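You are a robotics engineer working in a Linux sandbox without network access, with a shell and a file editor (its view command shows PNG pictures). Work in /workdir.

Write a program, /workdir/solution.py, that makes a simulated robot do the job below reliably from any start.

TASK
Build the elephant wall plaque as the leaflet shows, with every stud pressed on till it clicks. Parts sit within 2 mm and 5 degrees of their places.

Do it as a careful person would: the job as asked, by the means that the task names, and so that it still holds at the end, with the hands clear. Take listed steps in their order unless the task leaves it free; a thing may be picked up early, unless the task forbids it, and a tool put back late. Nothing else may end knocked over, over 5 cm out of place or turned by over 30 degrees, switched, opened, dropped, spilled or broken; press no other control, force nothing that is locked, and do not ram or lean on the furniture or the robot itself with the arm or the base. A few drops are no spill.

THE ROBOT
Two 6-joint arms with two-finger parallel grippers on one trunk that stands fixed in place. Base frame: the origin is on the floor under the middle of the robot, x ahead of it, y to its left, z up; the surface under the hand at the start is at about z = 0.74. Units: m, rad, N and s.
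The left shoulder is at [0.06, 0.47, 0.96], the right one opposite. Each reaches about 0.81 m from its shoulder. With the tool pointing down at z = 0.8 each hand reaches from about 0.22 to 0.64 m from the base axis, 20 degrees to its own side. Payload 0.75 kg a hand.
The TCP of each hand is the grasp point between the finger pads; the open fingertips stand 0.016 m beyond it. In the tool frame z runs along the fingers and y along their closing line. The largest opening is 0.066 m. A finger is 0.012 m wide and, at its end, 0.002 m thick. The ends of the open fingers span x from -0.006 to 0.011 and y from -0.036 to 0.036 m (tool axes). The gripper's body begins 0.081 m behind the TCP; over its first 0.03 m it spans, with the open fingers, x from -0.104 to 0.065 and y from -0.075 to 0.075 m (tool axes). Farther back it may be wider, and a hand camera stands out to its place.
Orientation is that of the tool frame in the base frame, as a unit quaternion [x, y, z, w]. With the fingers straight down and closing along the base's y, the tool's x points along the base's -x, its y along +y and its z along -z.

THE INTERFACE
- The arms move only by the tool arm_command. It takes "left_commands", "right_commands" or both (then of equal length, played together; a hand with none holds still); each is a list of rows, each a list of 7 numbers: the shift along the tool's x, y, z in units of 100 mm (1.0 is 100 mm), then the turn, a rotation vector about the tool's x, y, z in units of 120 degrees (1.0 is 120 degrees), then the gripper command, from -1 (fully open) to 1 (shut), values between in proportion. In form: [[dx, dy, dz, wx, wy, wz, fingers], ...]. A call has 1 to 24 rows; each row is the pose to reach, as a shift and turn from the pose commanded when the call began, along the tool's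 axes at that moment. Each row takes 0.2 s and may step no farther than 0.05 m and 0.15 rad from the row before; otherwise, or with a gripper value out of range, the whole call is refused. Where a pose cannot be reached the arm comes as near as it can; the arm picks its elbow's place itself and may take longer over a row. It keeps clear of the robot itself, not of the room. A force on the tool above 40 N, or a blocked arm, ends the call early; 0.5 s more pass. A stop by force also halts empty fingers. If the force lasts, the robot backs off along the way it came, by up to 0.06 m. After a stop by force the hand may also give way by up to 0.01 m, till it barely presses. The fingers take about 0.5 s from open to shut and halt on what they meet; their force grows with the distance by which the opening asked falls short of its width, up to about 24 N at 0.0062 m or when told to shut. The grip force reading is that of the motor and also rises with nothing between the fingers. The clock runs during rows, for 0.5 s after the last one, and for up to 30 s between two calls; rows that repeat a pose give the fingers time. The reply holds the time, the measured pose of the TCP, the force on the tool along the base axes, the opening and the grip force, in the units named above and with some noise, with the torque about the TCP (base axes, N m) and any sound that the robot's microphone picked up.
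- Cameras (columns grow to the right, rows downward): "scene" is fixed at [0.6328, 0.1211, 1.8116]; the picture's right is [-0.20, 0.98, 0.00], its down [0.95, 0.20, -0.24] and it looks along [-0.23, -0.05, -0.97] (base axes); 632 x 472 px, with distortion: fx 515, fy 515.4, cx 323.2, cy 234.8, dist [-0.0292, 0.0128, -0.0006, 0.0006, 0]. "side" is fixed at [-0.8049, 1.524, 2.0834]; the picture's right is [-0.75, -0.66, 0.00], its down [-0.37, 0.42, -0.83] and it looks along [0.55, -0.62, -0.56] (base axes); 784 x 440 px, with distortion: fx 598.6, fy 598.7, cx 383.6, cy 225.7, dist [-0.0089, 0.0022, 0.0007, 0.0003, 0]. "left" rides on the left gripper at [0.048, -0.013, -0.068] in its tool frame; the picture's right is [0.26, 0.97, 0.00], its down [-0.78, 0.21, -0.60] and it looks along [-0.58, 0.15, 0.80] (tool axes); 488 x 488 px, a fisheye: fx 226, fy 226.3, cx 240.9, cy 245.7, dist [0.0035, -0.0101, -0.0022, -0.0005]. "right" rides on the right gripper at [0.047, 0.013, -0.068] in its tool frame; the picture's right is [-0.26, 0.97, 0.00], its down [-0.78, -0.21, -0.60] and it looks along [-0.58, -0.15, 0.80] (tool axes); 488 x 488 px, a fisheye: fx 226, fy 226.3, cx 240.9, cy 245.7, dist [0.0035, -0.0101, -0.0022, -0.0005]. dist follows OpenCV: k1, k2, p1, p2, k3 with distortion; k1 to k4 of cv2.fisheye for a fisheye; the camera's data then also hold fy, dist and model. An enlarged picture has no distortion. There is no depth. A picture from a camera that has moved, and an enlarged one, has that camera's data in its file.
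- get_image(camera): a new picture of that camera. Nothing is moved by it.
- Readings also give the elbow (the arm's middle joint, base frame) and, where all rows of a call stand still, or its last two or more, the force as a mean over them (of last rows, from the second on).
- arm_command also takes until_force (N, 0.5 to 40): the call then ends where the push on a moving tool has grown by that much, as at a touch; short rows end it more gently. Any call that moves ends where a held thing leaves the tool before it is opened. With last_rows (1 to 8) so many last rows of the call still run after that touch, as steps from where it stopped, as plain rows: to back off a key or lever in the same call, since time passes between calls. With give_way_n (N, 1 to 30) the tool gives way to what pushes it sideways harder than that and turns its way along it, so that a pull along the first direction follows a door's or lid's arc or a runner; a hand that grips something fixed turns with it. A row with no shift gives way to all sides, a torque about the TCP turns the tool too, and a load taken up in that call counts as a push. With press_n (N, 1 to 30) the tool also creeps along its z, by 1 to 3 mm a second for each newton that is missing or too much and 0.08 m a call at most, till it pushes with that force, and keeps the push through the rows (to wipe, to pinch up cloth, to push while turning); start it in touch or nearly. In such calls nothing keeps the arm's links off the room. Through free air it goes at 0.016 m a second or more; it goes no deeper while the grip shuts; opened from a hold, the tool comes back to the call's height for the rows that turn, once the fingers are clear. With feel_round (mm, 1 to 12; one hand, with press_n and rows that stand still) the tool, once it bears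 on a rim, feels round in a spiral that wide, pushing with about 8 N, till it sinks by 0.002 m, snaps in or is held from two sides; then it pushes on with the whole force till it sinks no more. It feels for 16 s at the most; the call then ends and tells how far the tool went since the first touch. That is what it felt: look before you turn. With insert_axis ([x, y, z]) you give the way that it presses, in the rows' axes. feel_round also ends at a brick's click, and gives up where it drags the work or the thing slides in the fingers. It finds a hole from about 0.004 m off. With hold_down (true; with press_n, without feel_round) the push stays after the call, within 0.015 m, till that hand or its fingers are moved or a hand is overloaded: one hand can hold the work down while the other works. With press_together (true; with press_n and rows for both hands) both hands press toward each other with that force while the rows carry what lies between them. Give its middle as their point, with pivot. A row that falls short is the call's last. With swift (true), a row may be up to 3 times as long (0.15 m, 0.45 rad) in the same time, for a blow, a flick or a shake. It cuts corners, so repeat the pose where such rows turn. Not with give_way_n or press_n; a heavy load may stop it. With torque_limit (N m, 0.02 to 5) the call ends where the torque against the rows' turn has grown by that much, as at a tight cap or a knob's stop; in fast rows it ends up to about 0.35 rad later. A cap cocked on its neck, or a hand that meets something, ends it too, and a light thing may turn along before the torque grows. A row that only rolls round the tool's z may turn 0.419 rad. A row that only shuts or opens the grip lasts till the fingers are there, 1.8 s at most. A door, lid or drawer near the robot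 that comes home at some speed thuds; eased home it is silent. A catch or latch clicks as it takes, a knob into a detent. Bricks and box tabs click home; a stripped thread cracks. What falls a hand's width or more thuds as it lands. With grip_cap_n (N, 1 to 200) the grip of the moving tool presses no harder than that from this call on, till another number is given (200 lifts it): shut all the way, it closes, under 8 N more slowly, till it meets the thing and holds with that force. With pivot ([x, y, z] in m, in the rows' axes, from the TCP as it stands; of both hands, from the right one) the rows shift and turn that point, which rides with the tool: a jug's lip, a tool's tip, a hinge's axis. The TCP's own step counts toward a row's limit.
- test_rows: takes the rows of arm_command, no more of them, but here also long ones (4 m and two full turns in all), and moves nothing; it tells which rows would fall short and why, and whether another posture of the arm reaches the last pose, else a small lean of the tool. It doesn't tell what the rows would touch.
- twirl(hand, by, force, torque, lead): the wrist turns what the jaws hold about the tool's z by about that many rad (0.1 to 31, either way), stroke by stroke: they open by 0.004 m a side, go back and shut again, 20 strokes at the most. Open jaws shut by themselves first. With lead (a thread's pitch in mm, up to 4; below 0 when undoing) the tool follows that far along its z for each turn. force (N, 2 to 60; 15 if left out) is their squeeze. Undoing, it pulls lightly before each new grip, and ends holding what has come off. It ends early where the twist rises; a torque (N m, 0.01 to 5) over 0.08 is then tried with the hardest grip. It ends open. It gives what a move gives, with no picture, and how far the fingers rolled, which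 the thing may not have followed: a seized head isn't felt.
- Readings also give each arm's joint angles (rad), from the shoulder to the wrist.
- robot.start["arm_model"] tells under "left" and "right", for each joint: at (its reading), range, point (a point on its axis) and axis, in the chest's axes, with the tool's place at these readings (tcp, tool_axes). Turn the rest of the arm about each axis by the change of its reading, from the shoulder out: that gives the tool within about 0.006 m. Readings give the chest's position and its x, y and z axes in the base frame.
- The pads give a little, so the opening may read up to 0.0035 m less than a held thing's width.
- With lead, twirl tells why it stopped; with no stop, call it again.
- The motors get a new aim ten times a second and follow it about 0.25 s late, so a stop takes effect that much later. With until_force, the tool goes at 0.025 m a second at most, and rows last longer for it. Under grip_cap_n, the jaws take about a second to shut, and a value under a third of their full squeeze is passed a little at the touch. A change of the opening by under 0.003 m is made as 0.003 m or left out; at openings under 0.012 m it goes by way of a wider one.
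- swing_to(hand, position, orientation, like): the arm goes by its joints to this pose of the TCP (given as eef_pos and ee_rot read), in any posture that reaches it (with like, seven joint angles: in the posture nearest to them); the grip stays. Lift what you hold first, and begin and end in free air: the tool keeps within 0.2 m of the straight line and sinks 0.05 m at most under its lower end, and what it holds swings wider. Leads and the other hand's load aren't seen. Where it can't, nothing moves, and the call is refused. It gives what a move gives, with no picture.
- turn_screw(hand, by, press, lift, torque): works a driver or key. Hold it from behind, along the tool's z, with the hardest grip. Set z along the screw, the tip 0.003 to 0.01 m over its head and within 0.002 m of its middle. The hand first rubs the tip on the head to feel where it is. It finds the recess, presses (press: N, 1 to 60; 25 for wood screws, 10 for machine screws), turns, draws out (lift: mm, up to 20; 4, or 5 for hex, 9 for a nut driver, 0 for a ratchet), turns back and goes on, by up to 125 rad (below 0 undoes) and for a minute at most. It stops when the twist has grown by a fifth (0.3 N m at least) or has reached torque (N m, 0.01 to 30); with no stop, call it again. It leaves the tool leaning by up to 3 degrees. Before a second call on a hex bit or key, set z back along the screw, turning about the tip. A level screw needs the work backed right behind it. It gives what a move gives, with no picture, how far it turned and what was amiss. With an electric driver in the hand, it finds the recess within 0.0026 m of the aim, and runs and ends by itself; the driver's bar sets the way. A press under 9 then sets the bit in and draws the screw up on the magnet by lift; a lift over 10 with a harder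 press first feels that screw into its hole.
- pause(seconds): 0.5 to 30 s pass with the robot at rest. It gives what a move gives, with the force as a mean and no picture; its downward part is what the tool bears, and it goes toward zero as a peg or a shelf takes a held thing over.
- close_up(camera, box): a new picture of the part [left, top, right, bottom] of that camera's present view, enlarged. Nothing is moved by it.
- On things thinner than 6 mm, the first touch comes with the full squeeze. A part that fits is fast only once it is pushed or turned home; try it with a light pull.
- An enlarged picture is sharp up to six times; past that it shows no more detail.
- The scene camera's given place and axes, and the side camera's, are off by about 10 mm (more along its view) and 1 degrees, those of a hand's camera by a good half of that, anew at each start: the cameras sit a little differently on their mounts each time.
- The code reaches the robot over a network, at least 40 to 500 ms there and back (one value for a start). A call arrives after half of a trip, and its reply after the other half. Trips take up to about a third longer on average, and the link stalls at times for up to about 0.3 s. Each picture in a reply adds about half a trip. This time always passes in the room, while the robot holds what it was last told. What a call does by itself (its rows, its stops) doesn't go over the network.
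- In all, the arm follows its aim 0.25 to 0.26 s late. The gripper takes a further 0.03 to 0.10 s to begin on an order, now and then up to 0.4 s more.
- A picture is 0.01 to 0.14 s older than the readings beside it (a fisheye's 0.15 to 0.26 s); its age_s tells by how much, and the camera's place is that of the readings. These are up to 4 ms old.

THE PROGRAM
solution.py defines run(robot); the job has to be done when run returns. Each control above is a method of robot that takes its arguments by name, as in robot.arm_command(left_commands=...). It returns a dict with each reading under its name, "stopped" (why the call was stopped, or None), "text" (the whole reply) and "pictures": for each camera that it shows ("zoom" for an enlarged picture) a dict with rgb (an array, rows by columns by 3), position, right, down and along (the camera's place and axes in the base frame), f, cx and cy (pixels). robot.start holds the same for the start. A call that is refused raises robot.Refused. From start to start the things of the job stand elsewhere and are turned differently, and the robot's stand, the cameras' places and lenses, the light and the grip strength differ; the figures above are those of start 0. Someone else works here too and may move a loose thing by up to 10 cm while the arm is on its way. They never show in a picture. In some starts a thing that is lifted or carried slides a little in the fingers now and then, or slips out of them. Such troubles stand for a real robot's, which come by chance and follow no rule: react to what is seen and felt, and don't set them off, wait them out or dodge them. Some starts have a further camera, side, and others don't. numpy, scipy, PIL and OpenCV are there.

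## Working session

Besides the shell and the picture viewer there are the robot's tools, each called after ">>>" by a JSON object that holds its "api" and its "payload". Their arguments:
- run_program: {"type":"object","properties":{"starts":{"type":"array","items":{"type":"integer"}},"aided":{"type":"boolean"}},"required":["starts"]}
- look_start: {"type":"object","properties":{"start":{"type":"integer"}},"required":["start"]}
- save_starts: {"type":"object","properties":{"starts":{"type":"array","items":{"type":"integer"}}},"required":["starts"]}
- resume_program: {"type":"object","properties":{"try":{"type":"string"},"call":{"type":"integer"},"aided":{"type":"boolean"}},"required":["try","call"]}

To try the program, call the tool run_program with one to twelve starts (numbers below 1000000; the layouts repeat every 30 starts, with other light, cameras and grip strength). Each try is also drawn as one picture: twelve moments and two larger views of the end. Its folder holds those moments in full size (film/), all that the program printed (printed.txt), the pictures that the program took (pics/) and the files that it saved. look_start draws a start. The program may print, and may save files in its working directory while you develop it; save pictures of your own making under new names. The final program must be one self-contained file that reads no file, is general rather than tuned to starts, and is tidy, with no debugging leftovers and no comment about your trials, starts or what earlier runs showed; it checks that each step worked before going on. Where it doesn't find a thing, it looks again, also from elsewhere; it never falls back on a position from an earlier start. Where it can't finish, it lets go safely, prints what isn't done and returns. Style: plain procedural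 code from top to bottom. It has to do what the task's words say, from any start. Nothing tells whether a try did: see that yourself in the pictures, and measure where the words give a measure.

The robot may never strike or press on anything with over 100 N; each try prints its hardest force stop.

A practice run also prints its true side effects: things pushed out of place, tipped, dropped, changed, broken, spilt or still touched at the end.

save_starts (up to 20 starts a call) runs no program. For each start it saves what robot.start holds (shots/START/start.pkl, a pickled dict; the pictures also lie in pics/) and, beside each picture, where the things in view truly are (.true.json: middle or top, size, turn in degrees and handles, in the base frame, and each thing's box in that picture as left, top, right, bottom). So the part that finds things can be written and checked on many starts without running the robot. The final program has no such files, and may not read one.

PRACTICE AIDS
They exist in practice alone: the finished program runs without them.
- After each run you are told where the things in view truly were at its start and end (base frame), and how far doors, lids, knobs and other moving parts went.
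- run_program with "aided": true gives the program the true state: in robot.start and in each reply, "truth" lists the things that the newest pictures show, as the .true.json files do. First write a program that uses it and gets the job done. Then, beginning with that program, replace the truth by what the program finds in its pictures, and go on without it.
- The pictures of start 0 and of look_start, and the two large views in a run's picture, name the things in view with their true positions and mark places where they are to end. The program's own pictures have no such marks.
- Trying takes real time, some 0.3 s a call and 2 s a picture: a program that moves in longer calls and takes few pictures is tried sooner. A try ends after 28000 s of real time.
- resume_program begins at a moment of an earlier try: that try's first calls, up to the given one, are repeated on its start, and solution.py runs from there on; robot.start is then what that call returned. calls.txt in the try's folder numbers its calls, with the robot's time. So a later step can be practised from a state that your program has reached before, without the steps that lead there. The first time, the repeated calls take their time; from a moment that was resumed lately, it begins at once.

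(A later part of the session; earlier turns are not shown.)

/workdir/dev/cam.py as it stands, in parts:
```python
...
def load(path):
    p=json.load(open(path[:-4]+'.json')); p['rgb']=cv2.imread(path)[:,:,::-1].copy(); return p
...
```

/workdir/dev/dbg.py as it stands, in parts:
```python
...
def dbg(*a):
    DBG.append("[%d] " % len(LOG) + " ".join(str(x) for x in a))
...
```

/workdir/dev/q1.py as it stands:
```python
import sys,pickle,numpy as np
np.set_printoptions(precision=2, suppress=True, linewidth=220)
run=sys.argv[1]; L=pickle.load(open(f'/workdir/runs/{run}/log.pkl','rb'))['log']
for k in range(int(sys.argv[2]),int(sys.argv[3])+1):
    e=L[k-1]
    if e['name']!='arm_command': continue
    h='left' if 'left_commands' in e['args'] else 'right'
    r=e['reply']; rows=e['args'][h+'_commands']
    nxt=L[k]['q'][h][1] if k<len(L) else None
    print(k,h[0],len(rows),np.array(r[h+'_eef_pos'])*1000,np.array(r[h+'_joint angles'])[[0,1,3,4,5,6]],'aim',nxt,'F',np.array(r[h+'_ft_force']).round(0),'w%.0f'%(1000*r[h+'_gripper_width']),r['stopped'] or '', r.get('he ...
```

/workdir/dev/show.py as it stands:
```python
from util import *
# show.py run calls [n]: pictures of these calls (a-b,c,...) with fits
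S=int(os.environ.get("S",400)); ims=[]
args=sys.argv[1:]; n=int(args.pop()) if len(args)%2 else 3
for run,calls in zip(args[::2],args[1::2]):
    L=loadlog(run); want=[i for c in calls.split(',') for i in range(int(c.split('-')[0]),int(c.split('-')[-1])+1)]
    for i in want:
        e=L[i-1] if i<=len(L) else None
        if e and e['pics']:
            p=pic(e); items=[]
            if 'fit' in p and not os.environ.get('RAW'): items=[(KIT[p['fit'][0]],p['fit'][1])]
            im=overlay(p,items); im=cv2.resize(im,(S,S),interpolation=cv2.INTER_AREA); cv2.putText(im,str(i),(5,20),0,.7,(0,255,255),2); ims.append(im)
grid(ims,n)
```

>>> {"api": "run_program", "payload": {"starts": [5,4,7,16,17,18,6,8], "aided": true}}

```text
start 5: the program ran to its end; ended at 1889 s after 1518 calls; force stops 0; side effects: none; picture: runs/024_start5/film.png
truly, at the start (base frame, m): elephant plaque middle [0.47, 0.121, 0.765], turned -73.0 degrees; elephant body middle [0.372, 0.441, 0.75], turned -84.0 degrees; elephant trunk middle [0.465, 0.513, 0.75], turned -84.0 degrees; red howdah middle [0.609, -0.114, 0.75], turned -110.0 degrees; elephant head middle [0.478, 0.39, 0.75], turned -84.0 degrees; saddle cloth middle [0.746, 0.47, 0.745], turned 179.0 degrees; elephant ear middle [0.576, 0.455, 0.75], turned 115.0 degrees; elephant leg middle [0.39, -0.119, 0.75], turned 111.0 degrees; elephant leg middle [0.421, -0.184, 0.75], turned -87.0 degrees; elephant leg middle [0.424, -0.24, 0.75], turned -87.0 degrees; elephant leg middle [0.427, -0.296, 0.75], turned -87.0 degrees; mirror stud middle [0.541, -0.123, 0.75], turned -87.0 degrees; mirror stud middle [0.495, -0.165, 0.75], turned -168.0 degrees; mirror stud middle [0.546, -0.211, 0.75], turned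 -87.0 degrees; mirror stud middle [0.548, -0.255, 0.75], turned -87.0 degrees; mirror stud middle [0.55, -0.297, 0.75], turned -87.0 degrees
truly, at the end (base frame, m): elephant plaque middle [0.432, 0.123, 0.765], turned -74.0 degrees; elephant body middle [0.448, 0.088, 0.758], turned -74.0 degrees; elephant trunk middle [0.431, 0.223, 0.758], turned -74.0 degrees; red howdah middle [0.504, 0.102, 0.758], turned -76.0 degrees; elephant head middle [0.433, 0.179, 0.768], turned -74.0 degrees; saddle cloth middle [0.455, 0.088, 0.768], turned -75.0 degrees; elephant ear middle [0.436, 0.158, 0.778], turned -74.0 degrees; elephant leg middle [0.401, 0.056, 0.758], turned -72.0 degrees; elephant leg middle [0.39, 0.098, 0.758], turned -76.0 degrees; elephant leg middle [0.414, 0.019, 0.758], turned -64.0 degrees; elephant leg middle [0.379, 0.138, 0.758], turned -83.0 degrees; mirror stud middle [0.454, 0.068, 0.779], turned 35.0 degrees; mirror stud middle [0.443, 0.105, 0.779], turned -159.0 degrees; mirror stud middle [0.445, 0.166, 0.789], turned 169.0 degrees; mirror stud middle [0.415, 0.236, 0.769], turned 124.0 degrees; mirror stud middle [0.504, 0.102, 0.769], turned 123.0 degrees
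Trying again: the leg doesn't sit at its place.
Trying again: the leg doesn't sit at its place.
The plaque is built.

start 4: the program ran to its end; ended at 550 s after 412 calls; force stops 0; side effects: none; picture: runs/024_start4/film.png
truly, at the start (base frame, m): elephant plaque middle [0.473, 0.103, 0.765], turned -85.0 degrees; elephant body middle [0.327, 0.444, 0.75], turned -92.0 degrees; elephant trunk middle [0.429, 0.504, 0.75], turned -92.0 degrees; red howdah middle [0.537, -0.149, 0.75], turned -94.0 degrees; elephant head middle [0.426, 0.38, 0.75], turned -92.0 degrees; saddle cloth middle [0.676, 0.385, 0.745], turned -98.0 degrees; elephant ear middle [0.534, 0.401, 0.75], turned -12.0 degrees; elephant leg middle [0.343, -0.117, 0.75], turned -94.0 degrees; elephant leg middle [0.339, -0.172, 0.75], turned -94.0 degrees; elephant leg middle [0.335, -0.228, 0.75], turned -94.0 degrees; elephant leg middle [0.33, -0.284, 0.75], turned -94.0 degrees; mirror stud middle [0.465, -0.1, 0.75], turned 165.0 degrees; mirror stud middle [0.459, -0.146, 0.75], turned -71.0 degrees; mirror stud middle [0.478, -0.224, 0.75], turned 147.0 degrees; mirror stud middle [0.456, -0.259, 0.75], turned -94.0 degrees; mirror stud middle [0.453, -0.301, 0.75], turned -94.0 degrees
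truly, at the end (base frame, m): elephant plaque middle [0.434, 0.104, 0.765], turned -88.0 degrees; elephant body middle [0.441, 0.066, 0.758], turned -87.0 degrees; elephant trunk middle [0.429, 0.504, 0.75], turned -92.0 degrees; red howdah middle [0.537, -0.149, 0.75], turned -94.0 degrees; elephant head middle [0.426, 0.38, 0.75], turned -92.0 degrees; saddle cloth middle [0.676, 0.385, 0.745], turned -98.0 degrees; elephant ear middle [0.534, 0.401, 0.75], turned -12.0 degrees; elephant leg middle [0.386, 0.09, 0.758], turned -89.0 degrees; elephant leg middle [0.339, -0.172, 0.75], turned -94.0 degrees; elephant leg middle [0.335, -0.228, 0.75], turned -94.0 degrees; elephant leg middle [0.385, 0.131, 0.758], turned -97.0 degrees; mirror stud middle [0.465, -0.1, 0.75], turned 165.0 degrees; mirror stud middle [0.459, -0.146, 0.75], turned -71.0 degrees; mirror stud middle [0.478, -0.224, 0.75], turned 147.0 degrees; mirror stud middle [0.456, -0.259, 0.75], turned -94.0 degrees; mirror stud middle [0.453, -0.301, 0.75], turned -94.0 degrees
Trying again: the fingers don't get down beside the leg.
Trying again: the right arm didn't get to its goal (it went astray).
Trying again: the right arm didn't get to its goal (it went astray).
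Trying again: the right arm didn't get to its goal (it went astray).
Trying again: the right arm didn't get to its goal (it went astray).
Trying again: the right arm didn't get to its goal (it went astray).
Trying again: the right arm didn't get to its goal (it went astray).
Trying again: the right arm didn't get to its goal (it went astray).
Trying again: the right arm didn't get to its goal (it went astray).
Trying again: the right arm didn't get to its goal (it went astray).
Trying again: the right arm didn't get to its goal (it went astray).
Trying again: the right arm didn't get to its goal (it went astray).
Trying again: the right arm didn't get to its goal (it went astray).
Trying again: the right arm didn't get to its goal (it went astray).
The hands couldn't be drawn back: the right arm didn't get to its goal (it went astray).
Not fitted: leg, leg, howdah, trunk, cloth, head, ear, yellow stud, yellow stud, yellow stud, yellow stud, mirror stud, mirror stud, mirror stud, mirror stud, mirror stud, black stud.

start 7: the program ran to its end; ended at 2452 s after 1514 calls; force stops 0; side effects: none; picture: runs/024_start7/film.png
truly, at the start (base frame, m): elephant plaque middle [0.476, 0.11, 0.765], turned 175.0 degrees; elephant body middle [0.393, 0.387, 0.75], turned -90.0 degrees; elephant trunk middle [0.493, 0.449, 0.75], turned -90.0 degrees; red howdah middle [0.591, -0.192, 0.75], turned -84.0 degrees; elephant head middle [0.493, 0.325, 0.75], turned -90.0 degrees; saddle cloth middle [0.709, 0.352, 0.745], turned -96.0 degrees; elephant ear middle [0.611, 0.434, 0.75], turned 130.0 degrees; elephant leg middle [0.395, -0.194, 0.75], turned -84.0 degrees; elephant leg middle [0.401, -0.249, 0.75], turned -84.0 degrees; elephant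 leg middle [0.406, -0.305, 0.75], turned -84.0 degrees; elephant leg middle [0.412, -0.361, 0.75], turned -84.0 degrees; mirror stud middle [0.505, -0.19, 0.75], turned 23.0 degrees; mirror stud middle [0.523, -0.227, 0.75], turned -84.0 degrees; mirror stud middle [0.527, -0.271, 0.75], turned -84.0 degrees; mirror stud middle [0.531, -0.314, 0.75], turned -84.0 degrees; mirror stud middle [0.535, -0.356, 0.75], turned -84.0 degrees
truly, at the end (base frame, m): elephant plaque middle [0.441, 0.106, 0.765], turned 174.0 degrees; elephant body middle [0.402, 0.104, 0.758], turned 174.0 degrees; elephant trunk middle [0.535, 0.069, 0.758], turned 174.0 degrees; red howdah middle [0.395, 0.046, 0.758], turned 173.0 degrees; elephant head middle [0.493, 0.084, 0.768], turned 174.0 degrees; saddle cloth middle [0.4, 0.097, 0.768], turned 174.0 degrees; elephant ear middle [0.472, 0.089, 0.778], turned 174.0 degrees; elephant leg middle [0.391, 0.159, 0.758], turned 176.0 degrees; elephant leg middle [0.475, 0.15, 0.758], turned 165.0 degrees; elephant leg middle [0.351, 0.161, 0.758], turned -176.0 degrees; elephant leg middle [0.434, 0.154, 0.758], turned 172.0 degrees; mirror stud middle [0.382, 0.106, 0.779], turned -3.0 degrees; mirror stud middle [0.395, 0.046, 0.769], turned 30.0 degrees; mirror stud middle [0.553, 0.08, 0.769], turned 165.0 degrees; mirror stud middle [0.42, 0.102, 0.779], turned 171.0 degrees; mirror stud middle [0.476, 0.078, 0.789], turned 131.0 degrees
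Trying again: the cloth has slipped.
The plaque is built.

start 16: the program ran to its end; ended at 4068 s after 2546 calls; force stops 0; side effects: none; picture: runs/024_start16/film.png
truly, at the start (base frame, m): elephant plaque middle [0.501, 0.037, 0.765], turned -6.0 degrees; elephant body middle [0.359, 0.352, 0.75], turned -92.0 degrees; elephant trunk middle [0.461, 0.411, 0.75], turned -92.0 degrees; red howdah middle [0.595, -0.169, 0.75], turned -43.0 degrees; elephant head middle [0.457, 0.287, 0.75], turned -92.0 degrees; saddle cloth middle [0.569, 0.374, 0.75], turned 71.0 degrees; elephant ear middle [0.704, 0.35, 0.745], turned 30.0 degrees; elephant leg middle [0.379, -0.164, 0.75], turned 58.0 degrees; elephant leg middle [0.41, -0.228, 0.75], turned -89.0 degrees; elephant leg middle [0.411, -0.284, 0.75], turned -89.0 degrees; elephant leg middle [0.412, -0.34, 0.75], turned -89.0 degrees; mirror stud middle [0.592, -0.27, 0.75], turned 112.0 degrees; mirror stud middle [0.525, -0.199, 0.75], turned 161.0 degrees; mirror stud middle [0.44, -0.153, 0.75], turned -105.0 degrees; mirror stud middle [0.535, -0.303, 0.75], turned -89.0 degrees; mirror stud middle [0.536, -0.345, 0.75], turned -89.0 degrees
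truly, at the end (base frame, m): elephant plaque middle [0.465, 0.034, 0.765], turned -5.0 degrees; elephant body middle [0.503, 0.036, 0.758], turned -6.0 degrees; elephant trunk middle [0.37, 0.069, 0.758], turned -5.0 degrees; red howdah middle [0.51, 0.094, 0.758], turned -7.0 degrees; elephant head middle [0.412, 0.056, 0.768], turned -5.0 degrees; saddle cloth middle [0.505, 0.043, 0.768], turned -6.0 degrees; elephant ear middle [0.433, 0.051, 0.778], turned -4.0 degrees; elephant leg middle [0.555, -0.02, 0.758], turned 5.0 degrees; elephant leg middle [0.516, -0.019, 0.758], turned -3.0 degrees; elephant leg middle [0.431, -0.01, 0.758], turned -14.0 degrees; elephant leg middle [0.472, -0.015, 0.758], turned -7.0 degrees; mirror stud middle [0.485, 0.038, 0.779], turned -179.0 degrees; mirror stud middle [0.352, 0.059, 0.769], turned -149.0 degrees; mirror stud middle [0.524, 0.033, 0.781], turned 3.0 degrees; mirror stud middle [0.509, 0.094, 0.769], turned 67.0 degrees; mirror stud middle [0.429, 0.061, 0.789], turned -109.0 degrees
Trying again: a tray's rim is in the way beside the yellow stud.
Trying again: the mirror stud doesn't sit at its place.
Trying again: no mirror stud is to be seen.
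Trying again: no mirror stud is to be seen.
Trying again: no mirror stud is to be seen.
Trying again: no mirror stud is to be seen.
Trying again: no mirror stud is to be seen.
Trying again: no mirror stud is to be seen.
Trying again: no mirror stud is to be seen.
Trying again: no mirror stud is to be seen.
Trying again: no mirror stud is to be seen.
Trying again: no mirror stud is to be seen.
Trying again: no mirror stud is to be seen.
Trying again: no mirror stud is to be seen.
Not fitted: mirror stud, black stud.

start 17: the program ran to its end; ended at 1740 s after 1403 calls; force stops 0; side effects: none; picture: runs/024_start17/film.png
truly, at the start (base frame, m): elephant plaque middle [0.473, 0.067, 0.765], turned -77.0 degrees; elephant body middle [0.381, 0.451, 0.75], turned -98.0 degrees; elephant trunk middle [0.489, 0.499, 0.75], turned -98.0 degrees; red howdah middle [0.608, -0.182, 0.75], turned -90.0 degrees; elephant head middle [0.472, 0.376, 0.75], turned -98.0 degrees; saddle cloth middle [0.582, 0.435, 0.75], turned -31.0 degrees; elephant ear middle [0.562, 0.355, 0.75], turned -48.0 degrees; elephant leg middle [0.413, -0.164, 0.75], turned -90.0 degrees; elephant leg middle [0.413, -0.22, 0.75], turned -90.0 degrees; elephant leg middle [0.413, -0.276, 0.75], turned -90.0 degrees; elephant leg middle [0.413, -0.332, 0.75], turned -90.0 degrees; mirror stud middle [0.536, -0.166, 0.75], turned -90.0 degrees; mirror stud middle [0.483, -0.197, 0.75], turned -142.0 degrees; mirror stud middle [0.5, -0.241, 0.75], turned -180.0 degrees; mirror stud middle [0.536, -0.298, 0.75], turned -90.0 degrees; mirror stud middle [0.536, -0.34, 0.75], turned -90.0 degrees
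truly, at the end (base frame, m): elephant plaque middle [0.435, 0.064, 0.765], turned -78.0 degrees; elephant body middle [0.448, 0.028, 0.758], turned -78.0 degrees; elephant trunk middle [0.441, 0.165, 0.758], turned -78.0 degrees; red howdah middle [0.506, 0.038, 0.758], turned -78.0 degrees; elephant head middle [0.44, 0.12, 0.768], turned -78.0 degrees; saddle cloth middle [0.456, 0.028, 0.768], turned -78.0 degrees; elephant ear middle [0.442, 0.099, 0.778], turned -79.0 degrees; elephant leg middle [0.41, -0.039, 0.758], turned -68.0 degrees; elephant leg middle [0.399, -0.001, 0.758], turned -76.0 degrees; elephant leg middle [0.383, 0.083, 0.758], turned -88.0 degrees; elephant leg middle [0.391, 0.043, 0.758], turned -80.0 degrees; mirror stud middle [0.451, 0.106, 0.789], turned -161.0 degrees; mirror stud middle [0.426, 0.178, 0.769], turned -25.0 degrees; mirror stud middle [0.506, 0.038, 0.769], turned 143.0 degrees; mirror stud middle [0.445, 0.045, 0.779], turned 44.0 degrees; mirror stud middle [0.453, 0.008, 0.779], turned -37.0 degrees
Trying again: the leg doesn't sit at its place.
Trying again: the mirror stud isn't where it was.
The plaque is built.

start 18: the program ran to its end; ended at 182 s after 88 calls; force stops 0; side effects: none; picture: runs/024_start18/film.png
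truly, at the start (base frame, m): elephant plaque middle [0.469, 0.057, 0.765], turned 93.0 degrees; elephant body middle [0.383, 0.383, 0.75], turned -90.0 degrees; elephant trunk middle [0.483, 0.444, 0.75], turned -90.0 degrees; red howdah middle [0.589, -0.167, 0.75], turned -85.0 degrees; elephant head middle [0.483, 0.32, 0.75], turned -90.0 degrees; saddle cloth middle [0.73, 0.367, 0.745], turned 116.0 degrees; elephant ear middle [0.604, 0.37, 0.75], turned 142.0 degrees; elephant leg middle [0.4, -0.196, 0.75], turned -84.0 degrees; elephant leg middle [0.407, -0.251, 0.75], turned -84.0 degrees; elephant leg middle [0.413, -0.307, 0.75], turned -84.0 degrees; elephant leg middle [0.419, -0.362, 0.75], turned -84.0 degrees; mirror stud middle [0.538, -0.215, 0.75], turned 61.0 degrees; mirror stud middle [0.575, -0.25, 0.75], turned 45.0 degrees; mirror stud middle [0.533, -0.271, 0.75], turned -84.0 degrees; mirror stud middle [0.538, -0.314, 0.75], turned -84.0 degrees; mirror stud middle [0.543, -0.356, 0.75], turned -84.0 degrees
truly, at the end (base frame, m): elephant plaque middle [0.428, 0.093, 0.765], turned 94.0 degrees; elephant body middle [0.383, 0.383, 0.75], turned -90.0 degrees; elephant trunk middle [0.483, 0.444, 0.75], turned -90.0 degrees; red howdah middle [0.589, -0.167, 0.75], turned -85.0 degrees; elephant head middle [0.483, 0.32, 0.75], turned -90.0 degrees; saddle cloth middle [0.73, 0.367, 0.745], turned 116.0 degrees; elephant ear middle [0.604, 0.37, 0.75], turned 142.0 degrees; elephant leg middle [0.4, -0.196, 0.75], turned -84.0 degrees; elephant leg middle [0.407, -0.251, 0.75], turned -84.0 degrees; elephant leg middle [0.413, -0.307, 0.75], turned -84.0 degrees; elephant leg middle [0.419, -0.362, 0.75], turned -84.0 degrees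; mirror stud middle [0.538, -0.215, 0.75], turned 61.0 degrees; mirror stud middle [0.575, -0.25, 0.75], turned 45.0 degrees; mirror stud middle [0.533, -0.271, 0.75], turned -84.0 degrees; mirror stud middle [0.538, -0.314, 0.75], turned -84.0 degrees; mirror stud middle [0.543, -0.356, 0.75], turned -84.0 degrees
Giving up: the plaque isn't to be seen.
Not fitted: body, leg, leg, leg, leg, howdah, trunk, cloth, head, ear, yellow stud, yellow stud, yellow stud, yellow stud, mirror stud, mirror stud, mirror stud, mirror stud, mirror stud, black stud.

start 6: the program ran to its end; ended at 1738 s after 1500 calls; force stops 0; side effects: none; picture: runs/024_start6/film.png
truly, at the start (base frame, m): elephant plaque middle [0.371, 0.124, 0.765], turned -105.0 degrees; elephant body middle [0.281, 0.449, 0.75], turned -92.0 degrees; elephant trunk middle [0.383, 0.507, 0.75], turned -92.0 degrees; red howdah middle [0.508, -0.132, 0.75], turned -90.0 degrees; elephant head middle [0.379, 0.383, 0.75], turned -92.0 degrees; saddle cloth middle [0.488, 0.499, 0.75], turned -92.0 degrees; elephant ear middle [0.51, 0.406, 0.75], turned 31.0 degrees; elephant leg middle [0.313, -0.114, 0.75], turned -90.0 degrees; elephant leg middle [0.293, -0.184, 0.75], turned 85.0 degrees; elephant leg middle [0.313, -0.226, 0.75], turned -90.0 degrees; elephant leg middle [0.313, -0.282, 0.75], turned -90.0 degrees; mirror stud middle [0.438, -0.102, 0.75], turned 83.0 degrees; mirror stud middle [0.469, -0.19, 0.75], turned -34.0 degrees; mirror stud middle [0.436, -0.204, 0.75], turned -90.0 degrees; mirror stud middle [0.436, -0.248, 0.75], turned -90.0 degrees; mirror stud middle [0.436, -0.29, 0.75], turned -90.0 degrees
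truly, at the end (base frame, m): elephant plaque middle [0.371, 0.124, 0.765], turned -105.0 degrees; elephant body middle [0.366, 0.086, 0.758], turned -105.0 degrees; elephant trunk middle [0.422, 0.212, 0.758], turned -105.0 degrees; red howdah middle [0.423, 0.07, 0.758], turned -106.0 degrees; elephant head middle [0.402, 0.172, 0.768], turned -105.0 degrees; saddle cloth middle [0.373, 0.083, 0.768], turned -105.0 degrees; elephant ear middle [0.393, 0.152, 0.778], turned -106.0 degrees; elephant leg middle [0.311, 0.084, 0.758], turned -103.0 degrees; elephant leg middle [0.334, 0.165, 0.758], turned -114.0 degrees; elephant leg middle [0.302, 0.045, 0.758], turned -96.0 degrees; elephant leg middle [0.322, 0.126, 0.758], turned -108.0 degrees; mirror stud middle [0.422, 0.07, 0.769], turned 62.0 degrees; mirror stud middle [0.362, 0.067, 0.779], turned -24.0 degrees; mirror stud middle [0.415, 0.231, 0.769], turned 136.0 degrees; mirror stud middle [0.372, 0.103, 0.779], turned -73.0 degrees; mirror stud middle [0.404, 0.155, 0.789], turned 77.0 degrees
Trying again: the howdah has slipped.
Trying again: the right arm didn't get to its goal (it went astray).
Trying again: the mirror stud isn't where it was.
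Trying again: the right arm didn't get to its goal (it went astray).
Trying again: the black stud isn't where it was.
Trying again: no hand can bring the black stud to its place.
Trying again: no hand can bring the black stud to its place.
Trying again: no hand can bring the black stud to its place.
Trying again: no hand can bring the black stud to its place.
Trying again: no hand can bring the black stud to its place.
Trying again: no hand can bring the black stud to its place.
Trying again: no hand can bring the black stud to its place.
Trying again: no hand can bring the black stud to its place.
Trying again: no hand can bring the black stud to its place.
Trying again: no hand can bring the black stud to its place.
Trying again: no hand can bring the black stud to its place.
Trying again: no hand can bring the black stud to its place.
Not fitted: black stud.

start 8: the program ran to its end; ended at 1954 s after 1576 calls; force stops 1, the hardest at 40 N; side effects: none; picture: runs/024_start8/film.png
truly, at the start (base frame, m): elephant plaque middle [0.426, 0.1, 0.765], turned -86.0 degrees; elephant body middle [0.277, 0.415, 0.75], turned -81.0 degrees; elephant trunk middle [0.366, 0.493, 0.75], turned -81.0 degrees; red howdah middle [0.476, -0.135, 0.75], turned -84.0 degrees; elephant head middle [0.386, 0.37, 0.75], turned -81.0 degrees; saddle cloth middle [0.649, 0.425, 0.745], turned 41.0 degrees; elephant ear middle [0.501, 0.352, 0.75], turned 113.0 degrees; elephant leg middle [0.28, -0.14, 0.75], turned -84.0 degrees; elephant leg middle [0.286, -0.195, 0.75], turned -84.0 degrees; elephant leg middle [0.293, -0.251, 0.75], turned -84.0 degrees; elephant leg middle [0.299, -0.306, 0.75], turned -84.0 degrees; mirror stud middle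 [0.403, -0.127, 0.75], turned -84.0 degrees; mirror stud middle [0.404, -0.202, 0.75], turned -108.0 degrees; mirror stud middle [0.476, -0.194, 0.75], turned -20.0 degrees; mirror stud middle [0.418, -0.258, 0.75], turned -84.0 degrees; mirror stud middle [0.423, -0.3, 0.75], turned -84.0 degrees
truly, at the end (base frame, m): elephant plaque middle [0.425, 0.104, 0.765], turned -86.0 degrees; elephant body middle [0.433, 0.066, 0.758], turned -86.0 degrees; elephant trunk middle [0.445, 0.203, 0.758], turned -86.0 degrees; red howdah middle [0.491, 0.069, 0.758], turned -87.0 degrees; elephant head middle [0.438, 0.159, 0.768], turned -86.0 degrees; saddle cloth middle [0.44, 0.066, 0.768], turned -87.0 degrees; elephant ear middle [0.436, 0.137, 0.778], turned -86.0 degrees; elephant leg middle [0.386, 0.006, 0.758], turned -76.0 degrees; elephant leg middle [0.378, 0.089, 0.758], turned -88.0 degrees; elephant leg middle [0.381, 0.045, 0.758], turned -84.0 degrees; elephant leg middle [0.376, 0.13, 0.758], turned -95.0 degrees; mirror stud middle [0.432, 0.084, 0.779], turned 10.0 degrees; mirror stud middle [0.431, 0.219, 0.769], turned -70.0 degrees; mirror stud middle [0.491, 0.069, 0.769], turned 90.0 degrees; mirror stud middle [0.434, 0.046, 0.779], turned -116.0 degrees; mirror stud middle [0.446, 0.143, 0.789], turned -32.0 degrees
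Trying again: the fingers don't get down beside the leg.
Trying again: the fingers don't get down beside the leg.
Trying again: the fingers don't get down beside the leg.
Trying again: the fingers don't get down beside the leg.
Trying again: the fingers don't get down beside the leg.
Trying again: the fingers don't get down beside the leg.
Trying again: the fingers don't get down beside the leg.
Trying again: the fingers don't get down beside the leg.
Trying again: the fingers don't get down beside the leg.
Trying again: the fingers don't get down beside the leg.
Trying again: the fingers don't get down beside the leg.
Trying again: the cloth has slipped.
Trying again: a tray's rim is in the way beside the ear.
Trying again: the fingers have missed the ear.
Trying again: the yellow stud isn't where it was.
The plaque is built.
```

```bash
cd /workdir; grep -v "TIME\|plaque [0-9]\|measure" runs/024_start4/dbg.txt | awk -F'[][]' '$2>=290 && $2<=370' | cut -c1-200; python dev/q1.py 024_start4 325 365 | cut -c1-150 | tail -22; echo; grep -v "TIME" runs/024_start18/dbg.txt | tail -14 | cut -c1-300
```

```text
[292] CHECK leg [2.02 5.31] [0.53 0.4 ]
[292] push on 0.1 lean 9
[295] sink s474 14.0/3.3/3 6.4/0.6/2 -0.6/0.8/3
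[298] press 2.1(-1.1,0.6)6N 2.2(-1.0,0.7)12N 2.4(-0.9,0.7)16N
[303] CHECK leg [0.83 2.07] [0.88 0.9 ]
[303] push on 0.5 lean -9
[304] sink s484 10.7/1.3/5
[306] press 4.8(-2.4,2.7)3N 10.1(-4.1,4.6)8N
[311] CHECK leg [0.26 0.23] [0.44 0.23]
[311] PLAN leg right 4.2 -25.0 final at [  0. -16.] 89
[355] sink s357 24.0/2.0/4 23.3/2.7/3 23.2/2.7/2 22.9/1.8/1 22.8/1.7/2 22.7/1.6/3 22.6/1.6/2 22.6/1.7/3 22.5/1.6/2 22.4/1.7/1 22.3/1.7/2 22.2/1.6/1 22.2/1.6/1 22.1/1.6/2 22.0/1.7/2 21.9/1.7/2 21.8/1.7
[355] TROUBLE the fingers don't get down beside the leg
[358] TROUBLE the right arm didn't get to its goal (it went astray)
[363] TROUBLE the right arm didn't get to its goal (it went astray)
[368] TROUBLE the right arm didn't get to its goal (it went astray)
344 r 2 [ 317.4 -159.4  787.9] [ 1.08  0.43  2.09 -0.84  0.57 -1.37] aim [ 1.02  0.96  1.9  -1.54  0.4  -0.65] F [ 1. -0.  2.] w39  
345 r 2 [ 317.4 -159.4  787.9] [ 1.08  0.43  2.09 -0.84  0.57 -1.37] aim [ 1.02  0.98  1.89 -1.56  0.4  -0.63] F [-0. -0.  1.] w39  
346 r 2 [ 317.4 -159.5  787.8] [ 1.08  0.43  2.09 -0.84  0.57 -1.37] aim [ 1.01  1.01  1.87 -1.57  0.4  -0.61] F [0. 0. 1.] w39  
347 r 2 [ 317.4 -159.5  787.8] [ 1.08  0.43  2.09 -0.84  0.57 -1.37] aim [ 1.01  1.03  1.85 -1.59  0.4  -0.6 ] F [-0.  0.  2.] w39  
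348 r 2 [ 317.6 -159.7  787.7] [ 1.08  0.43  2.09 -0.84  0.57 -1.37] aim [ 1.01  1.05  1.84 -1.6   0.4  -0.58] F [ 0. -0.  1.] w39  
349 r 2 [ 317.6 -159.7  787.7] [ 1.08  0.43  2.09 -0.84  0.57 -1.37] aim [ 1.01  1.08  1.82 -1.61  0.4  -0.57] F [-1.  1.  2.] w39  
350 r 2 [ 317.6 -159.8  787.6] [ 1.08  0.43  2.09 -0.84  0.57 -1.37] aim [ 1.01  1.1   1.8  -1.63  0.4  -0.56] F [-1.  0.  1.] w39  
351 r 2 [ 317.6 -159.8  787.6] [ 1.08  0.43  2.09 -0.84  0.57 -1.37] aim [ 1.01  1.12  1.78 -1.64  0.4  -0.55] F [-0. -1.  2.] w39  
352 r 2 [ 317.6 -159.8  787.6] [ 1.08  0.43  2.09 -0.84  0.57 -1.37] aim [ 1.01  1.14  1.76 -1.64  0.4  -0.54] F [-0.  0.  1.] w39  
353 r 2 [ 317.6 -159.9  787.5] [ 1.08  0.43  2.09 -0.84  0.57 -1.37] aim [ 1.01  1.17  1.74 -1.65  0.4  -0.54] F [-1.  1.  2.] w39  
354 r 2 [ 317.6 -159.9  787.5] [ 1.08  0.43  2.09 -0.84  0.57 -1.37] aim [ 1.01  1.19  1.72 -1.66  0.4  -0.53] F [-0. -0.  1.] w39  
355 r 2 [ 317.6 -160.   787.4] [ 1.08  0.43  2.09 -0.84  0.57 -1.37] aim [ 1.01  1.21  1.7  -1.66  0.4  -0.53] F [-0.  0.  1.] w39  
356 l 2 [320.4 425.3 952.2] [ 0.14 -0.23  2.19  0.04  1.2   0.13] aim [ 0.14 -0.23  2.18  0.04  1.2   0.13] F [0. 1. 0.] w50  
357 r 8 [ 291.1 -158.2 1031.2] [ 1.15 -0.02  1.76 -0.45  1.26 -1.89] aim [ 1.08  0.41  2.08 -0.84  0.57 -1.37] F [-0. -0. -5.] w39  
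358 r 15 [ 270.1 -179.5 1142.8] [ 1.07 -0.18  1.54 -0.23  1.49 -2.64] aim [ 0.98  0.02  2.19 -0.35  0.62 -2.47] F [2. 8. 6.] w39  
359 l 2 [320.2 425.1 952.1] [ 0.14 -0.23  2.19  0.04  1.2   0.13] aim [ 0.14 -0.23  2.18  0.04  1.2   0.13] F [3. 0. 0.] w50  
360 r 8 [ 273.8 -156.9 1287.3] [ 1.12  0.29  0.34 -0.34  2.19 -2.81] aim [ 1.07 -0.19  1.53 -0.23  1.49 -2.64] F [ -2.  -9. -10.] w39  
361 l 3 [319.1 425.1 951.8] [ 0.14 -0.23  2.19  0.04  1.21  0.13] aim [ 0.14 -0.23  2.18  0.04  1.2   0.13] F [-0.  0. -1.] w66  
362 r 24 [ 273.5 -157.  1288. ] [ 1.12  0.3   0.33 -0.35  2.2  -2.81] aim [ 0.74 -0.26  1.76 -0.15  1.73 -0.74] F [-3. -6. -9.] w39  
363 r 15 [ 372.5 -109.4 1192.1] [ 0.94  0.59  0.21 -0.23  2.11 -1.63] aim [ 0.3  -0.43  2.36 -0.08  1.19  0.33] F [-1. -2. -0.] w39  
364 l 2 [319.1 425.  951.9] [ 0.14 -0.23  2.19  0.04  1.21  0.13] aim [ 0.14 -0.23  2.18  0.04  1.21  0.13] F [ 5. -1.  1.] w66  
365 r 19 [ 235.9 -101.4 1240.1] [ 1.21  0.39  0.36 -0.22  2.21 -2.01] aim [ 0.94  0.57  0.2  -0.23  2.11 -1.63] F [ 1.  3. -3.] w39  

[29] survey left 200 ear0.84 hea0.78 clo0.67 bod0.58
[36] survey left 340 tru0.84 ear0.84 hea0.78 clo0.67 bod0.58
[43] survey left 480 tru0.84 ear0.84 hea0.78 clo0.67 bod0.58
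[61] flip 5690 4908
[61] calibrate right 7 [-1.3 -0.  -0.1  2.1  0.5  1.7] [ 1.9  1.4 -6.9] [ 0.7 -6.   1. ]
[68] survey right 200 tru0.84 ear0.84 how0.83 hea0.78 leg0.75 leg0.72 clo0.67 leg0.59 bod0.58 yel0.79 mir0.66 mir0.60 mir0.54 mir0.49 yel0.45
[74] survey right 340 tru0.84 ear0.84 how0.83 hea0.78 leg0.76 leg0.75 leg0.73 leg0.69 clo0.67 bod0.58 yel0.79 yel0.76 yel0.72 mir0.66 mir0.64 mir0.60 mir0.49 mir0.49 bla0.90 yel0.44
[77] plaque 15 0.02 [-0.2  1.7 -0.2  0.   0.   0.1] sd [2.1  0.58 0.74]
[79] seek plaque []
[79] plaque 17 0.02 [-2.5  1.5  0.4 -0.  -0.   0. ] sd [1.04 0.57 1.05]
[82] seek plaque []
[82] plaque 22 0.03 [ 8.2  0.  -0.4  0.  -0.   2.4] sd [0.87 0.59 0.81]
[85] seek plaque []
[85] plaque 22 0.02 [ 4.5  5.4 -0.2  0.   0.  -2.9] sd [0.85 0.59 1.02]
```

```bash
cd /workdir; sed -n '318,324p;357p' runs/024_start4/calls.txt | cut -c1-400; python dev/q1.py 024_start4 312 324 | cut -c1-170; python - <<'E'
import pickle
L=pickle.load(open('/workdir/runs/024_start4/log.pkl','rb'))['log']
print({k:v for k,v in L[322]['reply'].items() if 'left' not in k and k!='truth'})
E
cd dev; RAW=1 S=330 python show.py 024_start18 77,79,82,85 024_start4 315,318 3
```

```text
318 433.4 s get_image
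319 433.5 s close_up
320 434.5 s arm_command
321 435.2 s arm_command
322 436.0 s arm_command
323 436.8 s arm_command
324 437.6 s arm_command
357 465.4 s arm_command
312 l 18 [322.4 424.1 952.3] [ 0.14 -0.22  2.18  0.04  1.2   0.13] aim [ 0.13 -0.23  2.17  0.04  1.2   0.13] F [ 5. -0.  0.] w50  
313 r 24 [ 315.7 -204.9  851.2] [ 1.02  0.26  2.04 -0.53  0.9  -1.22] aim [ 1.03  0.25  2.03 -0.53  0.91 -1.24] F [-2. -6.  2.] w39  
314 r 10 [ 318.4 -157.   802.4] [ 1.08  0.39  2.07 -0.8   0.61 -1.42] aim [ 1.09  0.39  2.07 -0.8   0.6  -1.42] F [1. 1. 3.] w39  
317 r 4 [ 317.9 -156.8  790.7] [ 1.08  0.42  2.08 -0.84  0.58 -1.38] aim [ 1.08  0.42  2.08 -0.84  0.57 -1.37] F [1. 2. 4.] w39  
320 r 2 [ 317.5 -156.6  790. ] [ 1.08  0.42  2.08 -0.84  0.57 -1.37] aim [ 1.07  0.44  2.08 -0.87  0.55 -1.34] F [2. 3. 3.] w39  
321 r 2 [ 317.5 -156.7  789.9] [ 1.08  0.42  2.08 -0.84  0.57 -1.37] aim [ 1.07  0.46  2.08 -0.9   0.54 -1.31] F [1. 2. 2.] w39  
322 r 2 [ 318.1 -157.3  789.5] [ 1.08  0.42  2.08 -0.84  0.57 -1.37] aim [ 1.06  0.48  2.08 -0.92  0.53 -1.28] F [0. 2. 1.] w39  
323 r 2 [ 318.1 -157.5  789.4] [ 1.08  0.42  2.08 -0.84  0.57 -1.37] aim [ 1.06  0.5   2.08 -0.95  0.51 -1.25] F [0. 1. 2.] w39  
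324 r 2 [ 318.1 -157.6  789.3] [ 1.08  0.42  2.08 -0.84  0.57 -1.37] aim [ 1.06  0.52  2.08 -0.98  0.5  -1.22] F [-0.  2.  3.] w39  
{'stopped': None, 'clock': 436.8, 'right_eef_pos': [0.3181, -0.1575, 0.7894], 'right_ee_rot': [0.973, 0.005, 0.233, 0.004], 'right_ft_force': [0.0, 1.1, 1.8], 'right_ft_torque': [-0.11, -0.01, 0.02], 'right_gripper_width': 0.0389, 'right_grip_force': 0.1, 'right_joint angles': [1.08, 0.424, 0.0, 2.082, -0.838, 0.572, -1.37], 'right_elbow': [0.144, -0.3132, 1.209], 'right hand out of reach, approached as far as the arm can': "row 1 (row 1: the arm would meet the robot's body; short by 0.007 m and 0.0 rad)", "right joints allow a turn about the tool's z of": [0.0, 0.0], 'chest position': [0.0001, -0.0001, 0.9599], 'chest axes': [[1.0, 0.0, 0.0], [0.0, 1.0, 0.0], [0.0, 0.0, 1.0]]}
```

View /tmp/a.png

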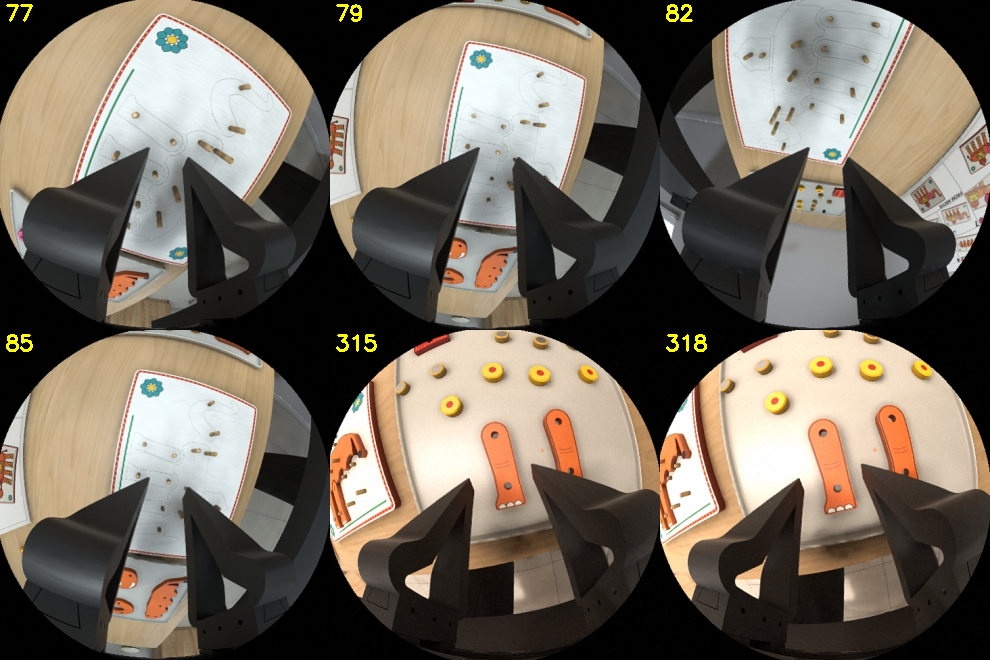

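```bash
cd /workdir; cat > dev/q5.py <<'E'
import sys,pickle,numpy as np
for run in sys.argv[1:]:
    L=pickle.load(open(f'/workdir/runs/{run}/log.pkl','rb'))['log']; last=-9; n=0
    for i,e in enumerate(L):
        for k,v in e['reply'].items():
            if 'out of reach' in k:
                if i-last>3: print(run,i+1,k[:5],np.round(np.array(e['reply'][k.split()[0]+'_eef_pos'])*1000),str(v)[:130])
                last=i
E
python dev/q5.py 023_start1 023_start3 023_start13 024_start{5,7,16,17,6,8} | head -50; for s in 5 7 16 17 6 8; do echo == $s; grep "TROUBLE\|STOPPED\|HEARD" runs/024_start$s/dbg.txt | grep -v "HEARD.*snap" | cut -c1-150 | uniq -f1 -c; done
```

```text
024_start6 738 right [296. 135. 794.] row 1 (row 1: the arm would meet the robot's body; short by 0.006 m and 0.017 rad)
024_start6 761 right [292. 138. 814.] row 1 (row 1: the arm would meet the robot's body; short by 0.006 m and 0.0 rad)
024_start6 804 right [304. 169. 793.] row 1 (row 1: joint 2 at its end (1 is at the shoulder); short by 0.034 m and 0.035 rad)
024_start6 1248 left  [251. -18. 758.] row 1 (row 1: the arm would meet the robot's body; short by 0.004 m and 0.0 rad)
024_start6 1388 right [250.  27. 768.] row 1 (row 1: the arm would meet the robot's body; short by 0.004 m and 0.0 rad)
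024_start8 417 right [ 284. -144.  772.] row 1 (row 1: the arm would meet the robot's body; short by 0.003 m and 0.0 rad)
024_start8 447 right [ 291. -142.  772.] row 1 (row 1: the arm would meet the robot's body; short by 0.006 m and 0.0 rad)
024_start8 465 right [ 277. -144.  773.] row 2 (row 2: the arm would meet the robot's body; short by 0.003 m and 0.0 rad)
== 5
      2 [265] TROUBLE the leg doesn't sit at its place
== 7
      1 [586] TROUBLE the cloth has slipped
== 16
      1 [787] TROUBLE a tray's rim is in the way beside the yellow stud
      1 [1156] TROUBLE the mirror stud doesn't sit at its place
     12 [1275] TROUBLE no mirror stud is to be seen
== 17
      1 [291] TROUBLE the leg doesn't sit at its place
      1 [1123] TROUBLE the mirror stud isn't where it was
== 6
      1 [401] TROUBLE the howdah has slipped
      1 [802] TROUBLE the right arm didn't get to its goal (it went astray)
      1 [999] TROUBLE the mirror stud isn't where it was
      1 [1414] TROUBLE the right arm didn't get to its goal (it went astray)
      1 [1420] TROUBLE the black stud isn't where it was
     12 [1426] TROUBLE no hand can bring the black stud to its place
== 8
     11 [306] TROUBLE the fingers don't get down beside the leg
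      1 [753] TROUBLE the cloth has slipped
      1 [857] TROUBLE a tray's rim is in the way beside the ear
      1 [873] TROUBLE the fingers have missed the ear
      1 [925] TROUBLE the yellow stud isn't where it was
      1 [1238] STOPPED stopped in row 1 (left hand): the force on the tool passed its limit at 40 N (the readings are from after the stop); the commanded pose
```

```bash
cd /workdir; cat > dev/w.sh <<'E'
#!/bin/sh
# w.sh run from to [m]: log window
if [ -n "$4" ]; then P="TIME\|plaque [0-9]"; else P="TIME\|plaque [0-9]\|measure"; fi
grep -v "$P" /workdir/runs/$1/dbg.txt | awk -F'[][]' "\$2>=$2 && \$2<=$3" | cut -c1-${W:-210}
E
chmod +x dev/w.sh; dev/w.sh 024_start5 235 300 m | tail -42; echo; dev/w.sh 024_start17 270 310 m | tail -22
```

```text
[237] press 0.4(0.3,-0.5)6N 0.6(0.2,-0.6)9N 0.7(0.2,-0.6)14N
[242] measure leg outline 86 0.93 [ 0.1 -0.2  1.5 -0.7  1.3  0.2] lines 164 0.73 [-0.1 -0.2  1.2  3.3 -2.7 -0.2]
[242] CHECK leg [2.74 0.21] [0.57 0.55]
[242] push on -0.7 lean -9
[246] sink s458 12.0/1.3/2 5.8/1.4/3 4.4/0.6/3 -0.2/2.1/3
[249] press 0.8(-0.2,0.2)6N 0.9(-0.1,0.2)10N 1.0(-0.2,0.2)14N
[254] measure leg outline 76 0.97 [ 0.  -0.9  2.6 -0.7  0.8  0.1] lines 143 0.69 [-0.  -0.3  1.1  3.9  0.4 -0.1]
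[254] CHECK leg [ 2.85 -0.12] [0.33 0.45]
[254] push on -0.7 lean -9
[259] sink s459 10.1/1.9/2 6.1/1.7/4 4.7/0.6/2 2.1/0.5/3 -1.1/1.1/4
[262] press 0.4(0.3,-0.3)9N 0.3(0.3,-0.3)14N 0.4(0.2,-0.3)17N
[265] TROUBLE the leg doesn't sit at its place
[272] look round [388.07 130.58 741.41] how0.85 ear0.82 tru0.77 leg0.76 hea0.74 leg0.73 leg0.69 clo0.64 yel0.81 yel0.79 leg0.51 mir0.59 mir0.56 yel0.54 mir0.49 mir0.48 yel0.48 mir0.47 bla0.91
[272] PLAN leg left 0.1 0.0 final at [0. 2.] 91
[275] measure leg outline 59 0.64 [ 2.  -4.4  2.7 -0.2  0.  -0.3] lines 88 0.39 [ 1.7 -5.6  2.7 -0.1 -0.1 -0.3]
[278] measure leg outline 51 0.55 [-0.2  1.6  2.  -0.1  0.   0. ] lines 212 0.94 [-1.6  1.3  6.4 -0.1  0.1  0.2]
[281] sink s466 9.1/1.8/2 8.4/1.5/3 7.0/1.4/3 -1.0/0.7/3
[282] picked leg left -1.0 width 21.1/21.7
[285] measure leg outline 74 0.80 [ 0.1  1.2  0.9  1.  -1.2 -0. ] lines 210 0.93 [ 0.3  0.7 -0.   0.5  0.3 -0.2]
[288] measure leg outline 64 0.70 [-0.2  0.3  0.7 -0.1 -0.2  0.1] lines 191 0.85 [-0.   0.  -0.2  0.2  0.3  0. ]
[291] measure leg outline 62 0.67 [ 0.2  0.  -0.6  5.1 -0.5  1.3] lines 211 0.93 [ 0.  -0.  -0.  -0.2 -0.2 -0. ]
[291] lined up [-0.  -0.2 24.2 -0.3 -0.5 -0.2]
[295] sink s464 24.3/0.2/2 19.9/0.6/3 14.0/0.3/3 6.8/0.3/2 -0.0/0.1/7
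[300] measure leg outline 78 0.85 [-0.2  0.8  1.6  0.7  0.6  0. ] lines 205 0.91 [-0.1  0.1  0.1 -0.1  0.5 -0.2]
[300] CHECK leg [0.08 0.19] [0.1  0.25]
[300] PLAN leg right 4.5 -9.0 [ 73.3 -88.   10.   -0.   -0.  -90. ] at [0. 7.] -89

[274] measure leg outline 84 0.91 [-0.1 -0.1  1.1 -0.8  2.2  0. ] lines 164 0.73 [-0.2 -0.2  1.2  2.4  3.4  0.5]
[274] CHECK leg [2.36 0.51] [1.01 0.69]
[274] push on -0.7 lean -9
[285] sink s503 10.7/1.7/4 3.7/3.4/3 2.3/3.5/3 2.9/1.7/1 2.8/1.8/1 2.4/1.5/2 1.8/0.7/2 1.0/0.7/3 1.0/1.4/2 1.0/2.2/3 0.5/2.6/2
[288] press 1.7(-0.4,0.8)6N 1.7(-0.4,0.8)13N 1.8(-1.2,-0.2)17N
[291] TROUBLE the leg doesn't sit at its place
[297] look round [387.91  84.21 750.02] how0.81 tru0.79 ear0.76 leg0.73 leg0.73 leg0.71 hea0.68 clo0.68 leg0.50 yel0.74 yel0.74 yel0.74 yel0.67 mir0.66 mir0.66 mir0.63 mir0.60 mir0.53 bla0.88
[297] PLAN leg left 0.2 -9.0 final at [ 0. -0.] 91
[301] measure leg outline 61 0.66 [ 0.9 -3.3  2.2  0.2 -0.1 -0. ] lines 91 0.40 [ 0.7 -3.7  2.4 -0.1 -0.  -0.2]
[304] measure leg outline 71 0.77 [-1.4  1.   7.3  0.1 -0.1  0.3] lines 205 0.91 [-1.3  0.8  6.5 -0.1  0.1  0.2]
[308] sink s492 10.3/1.9/3 9.5/2.1/2 9.4/0.8/2 6.5/0.4/2 -0.3/1.7/3
[309] picked leg left -0.3 width 21.5/21.7
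```

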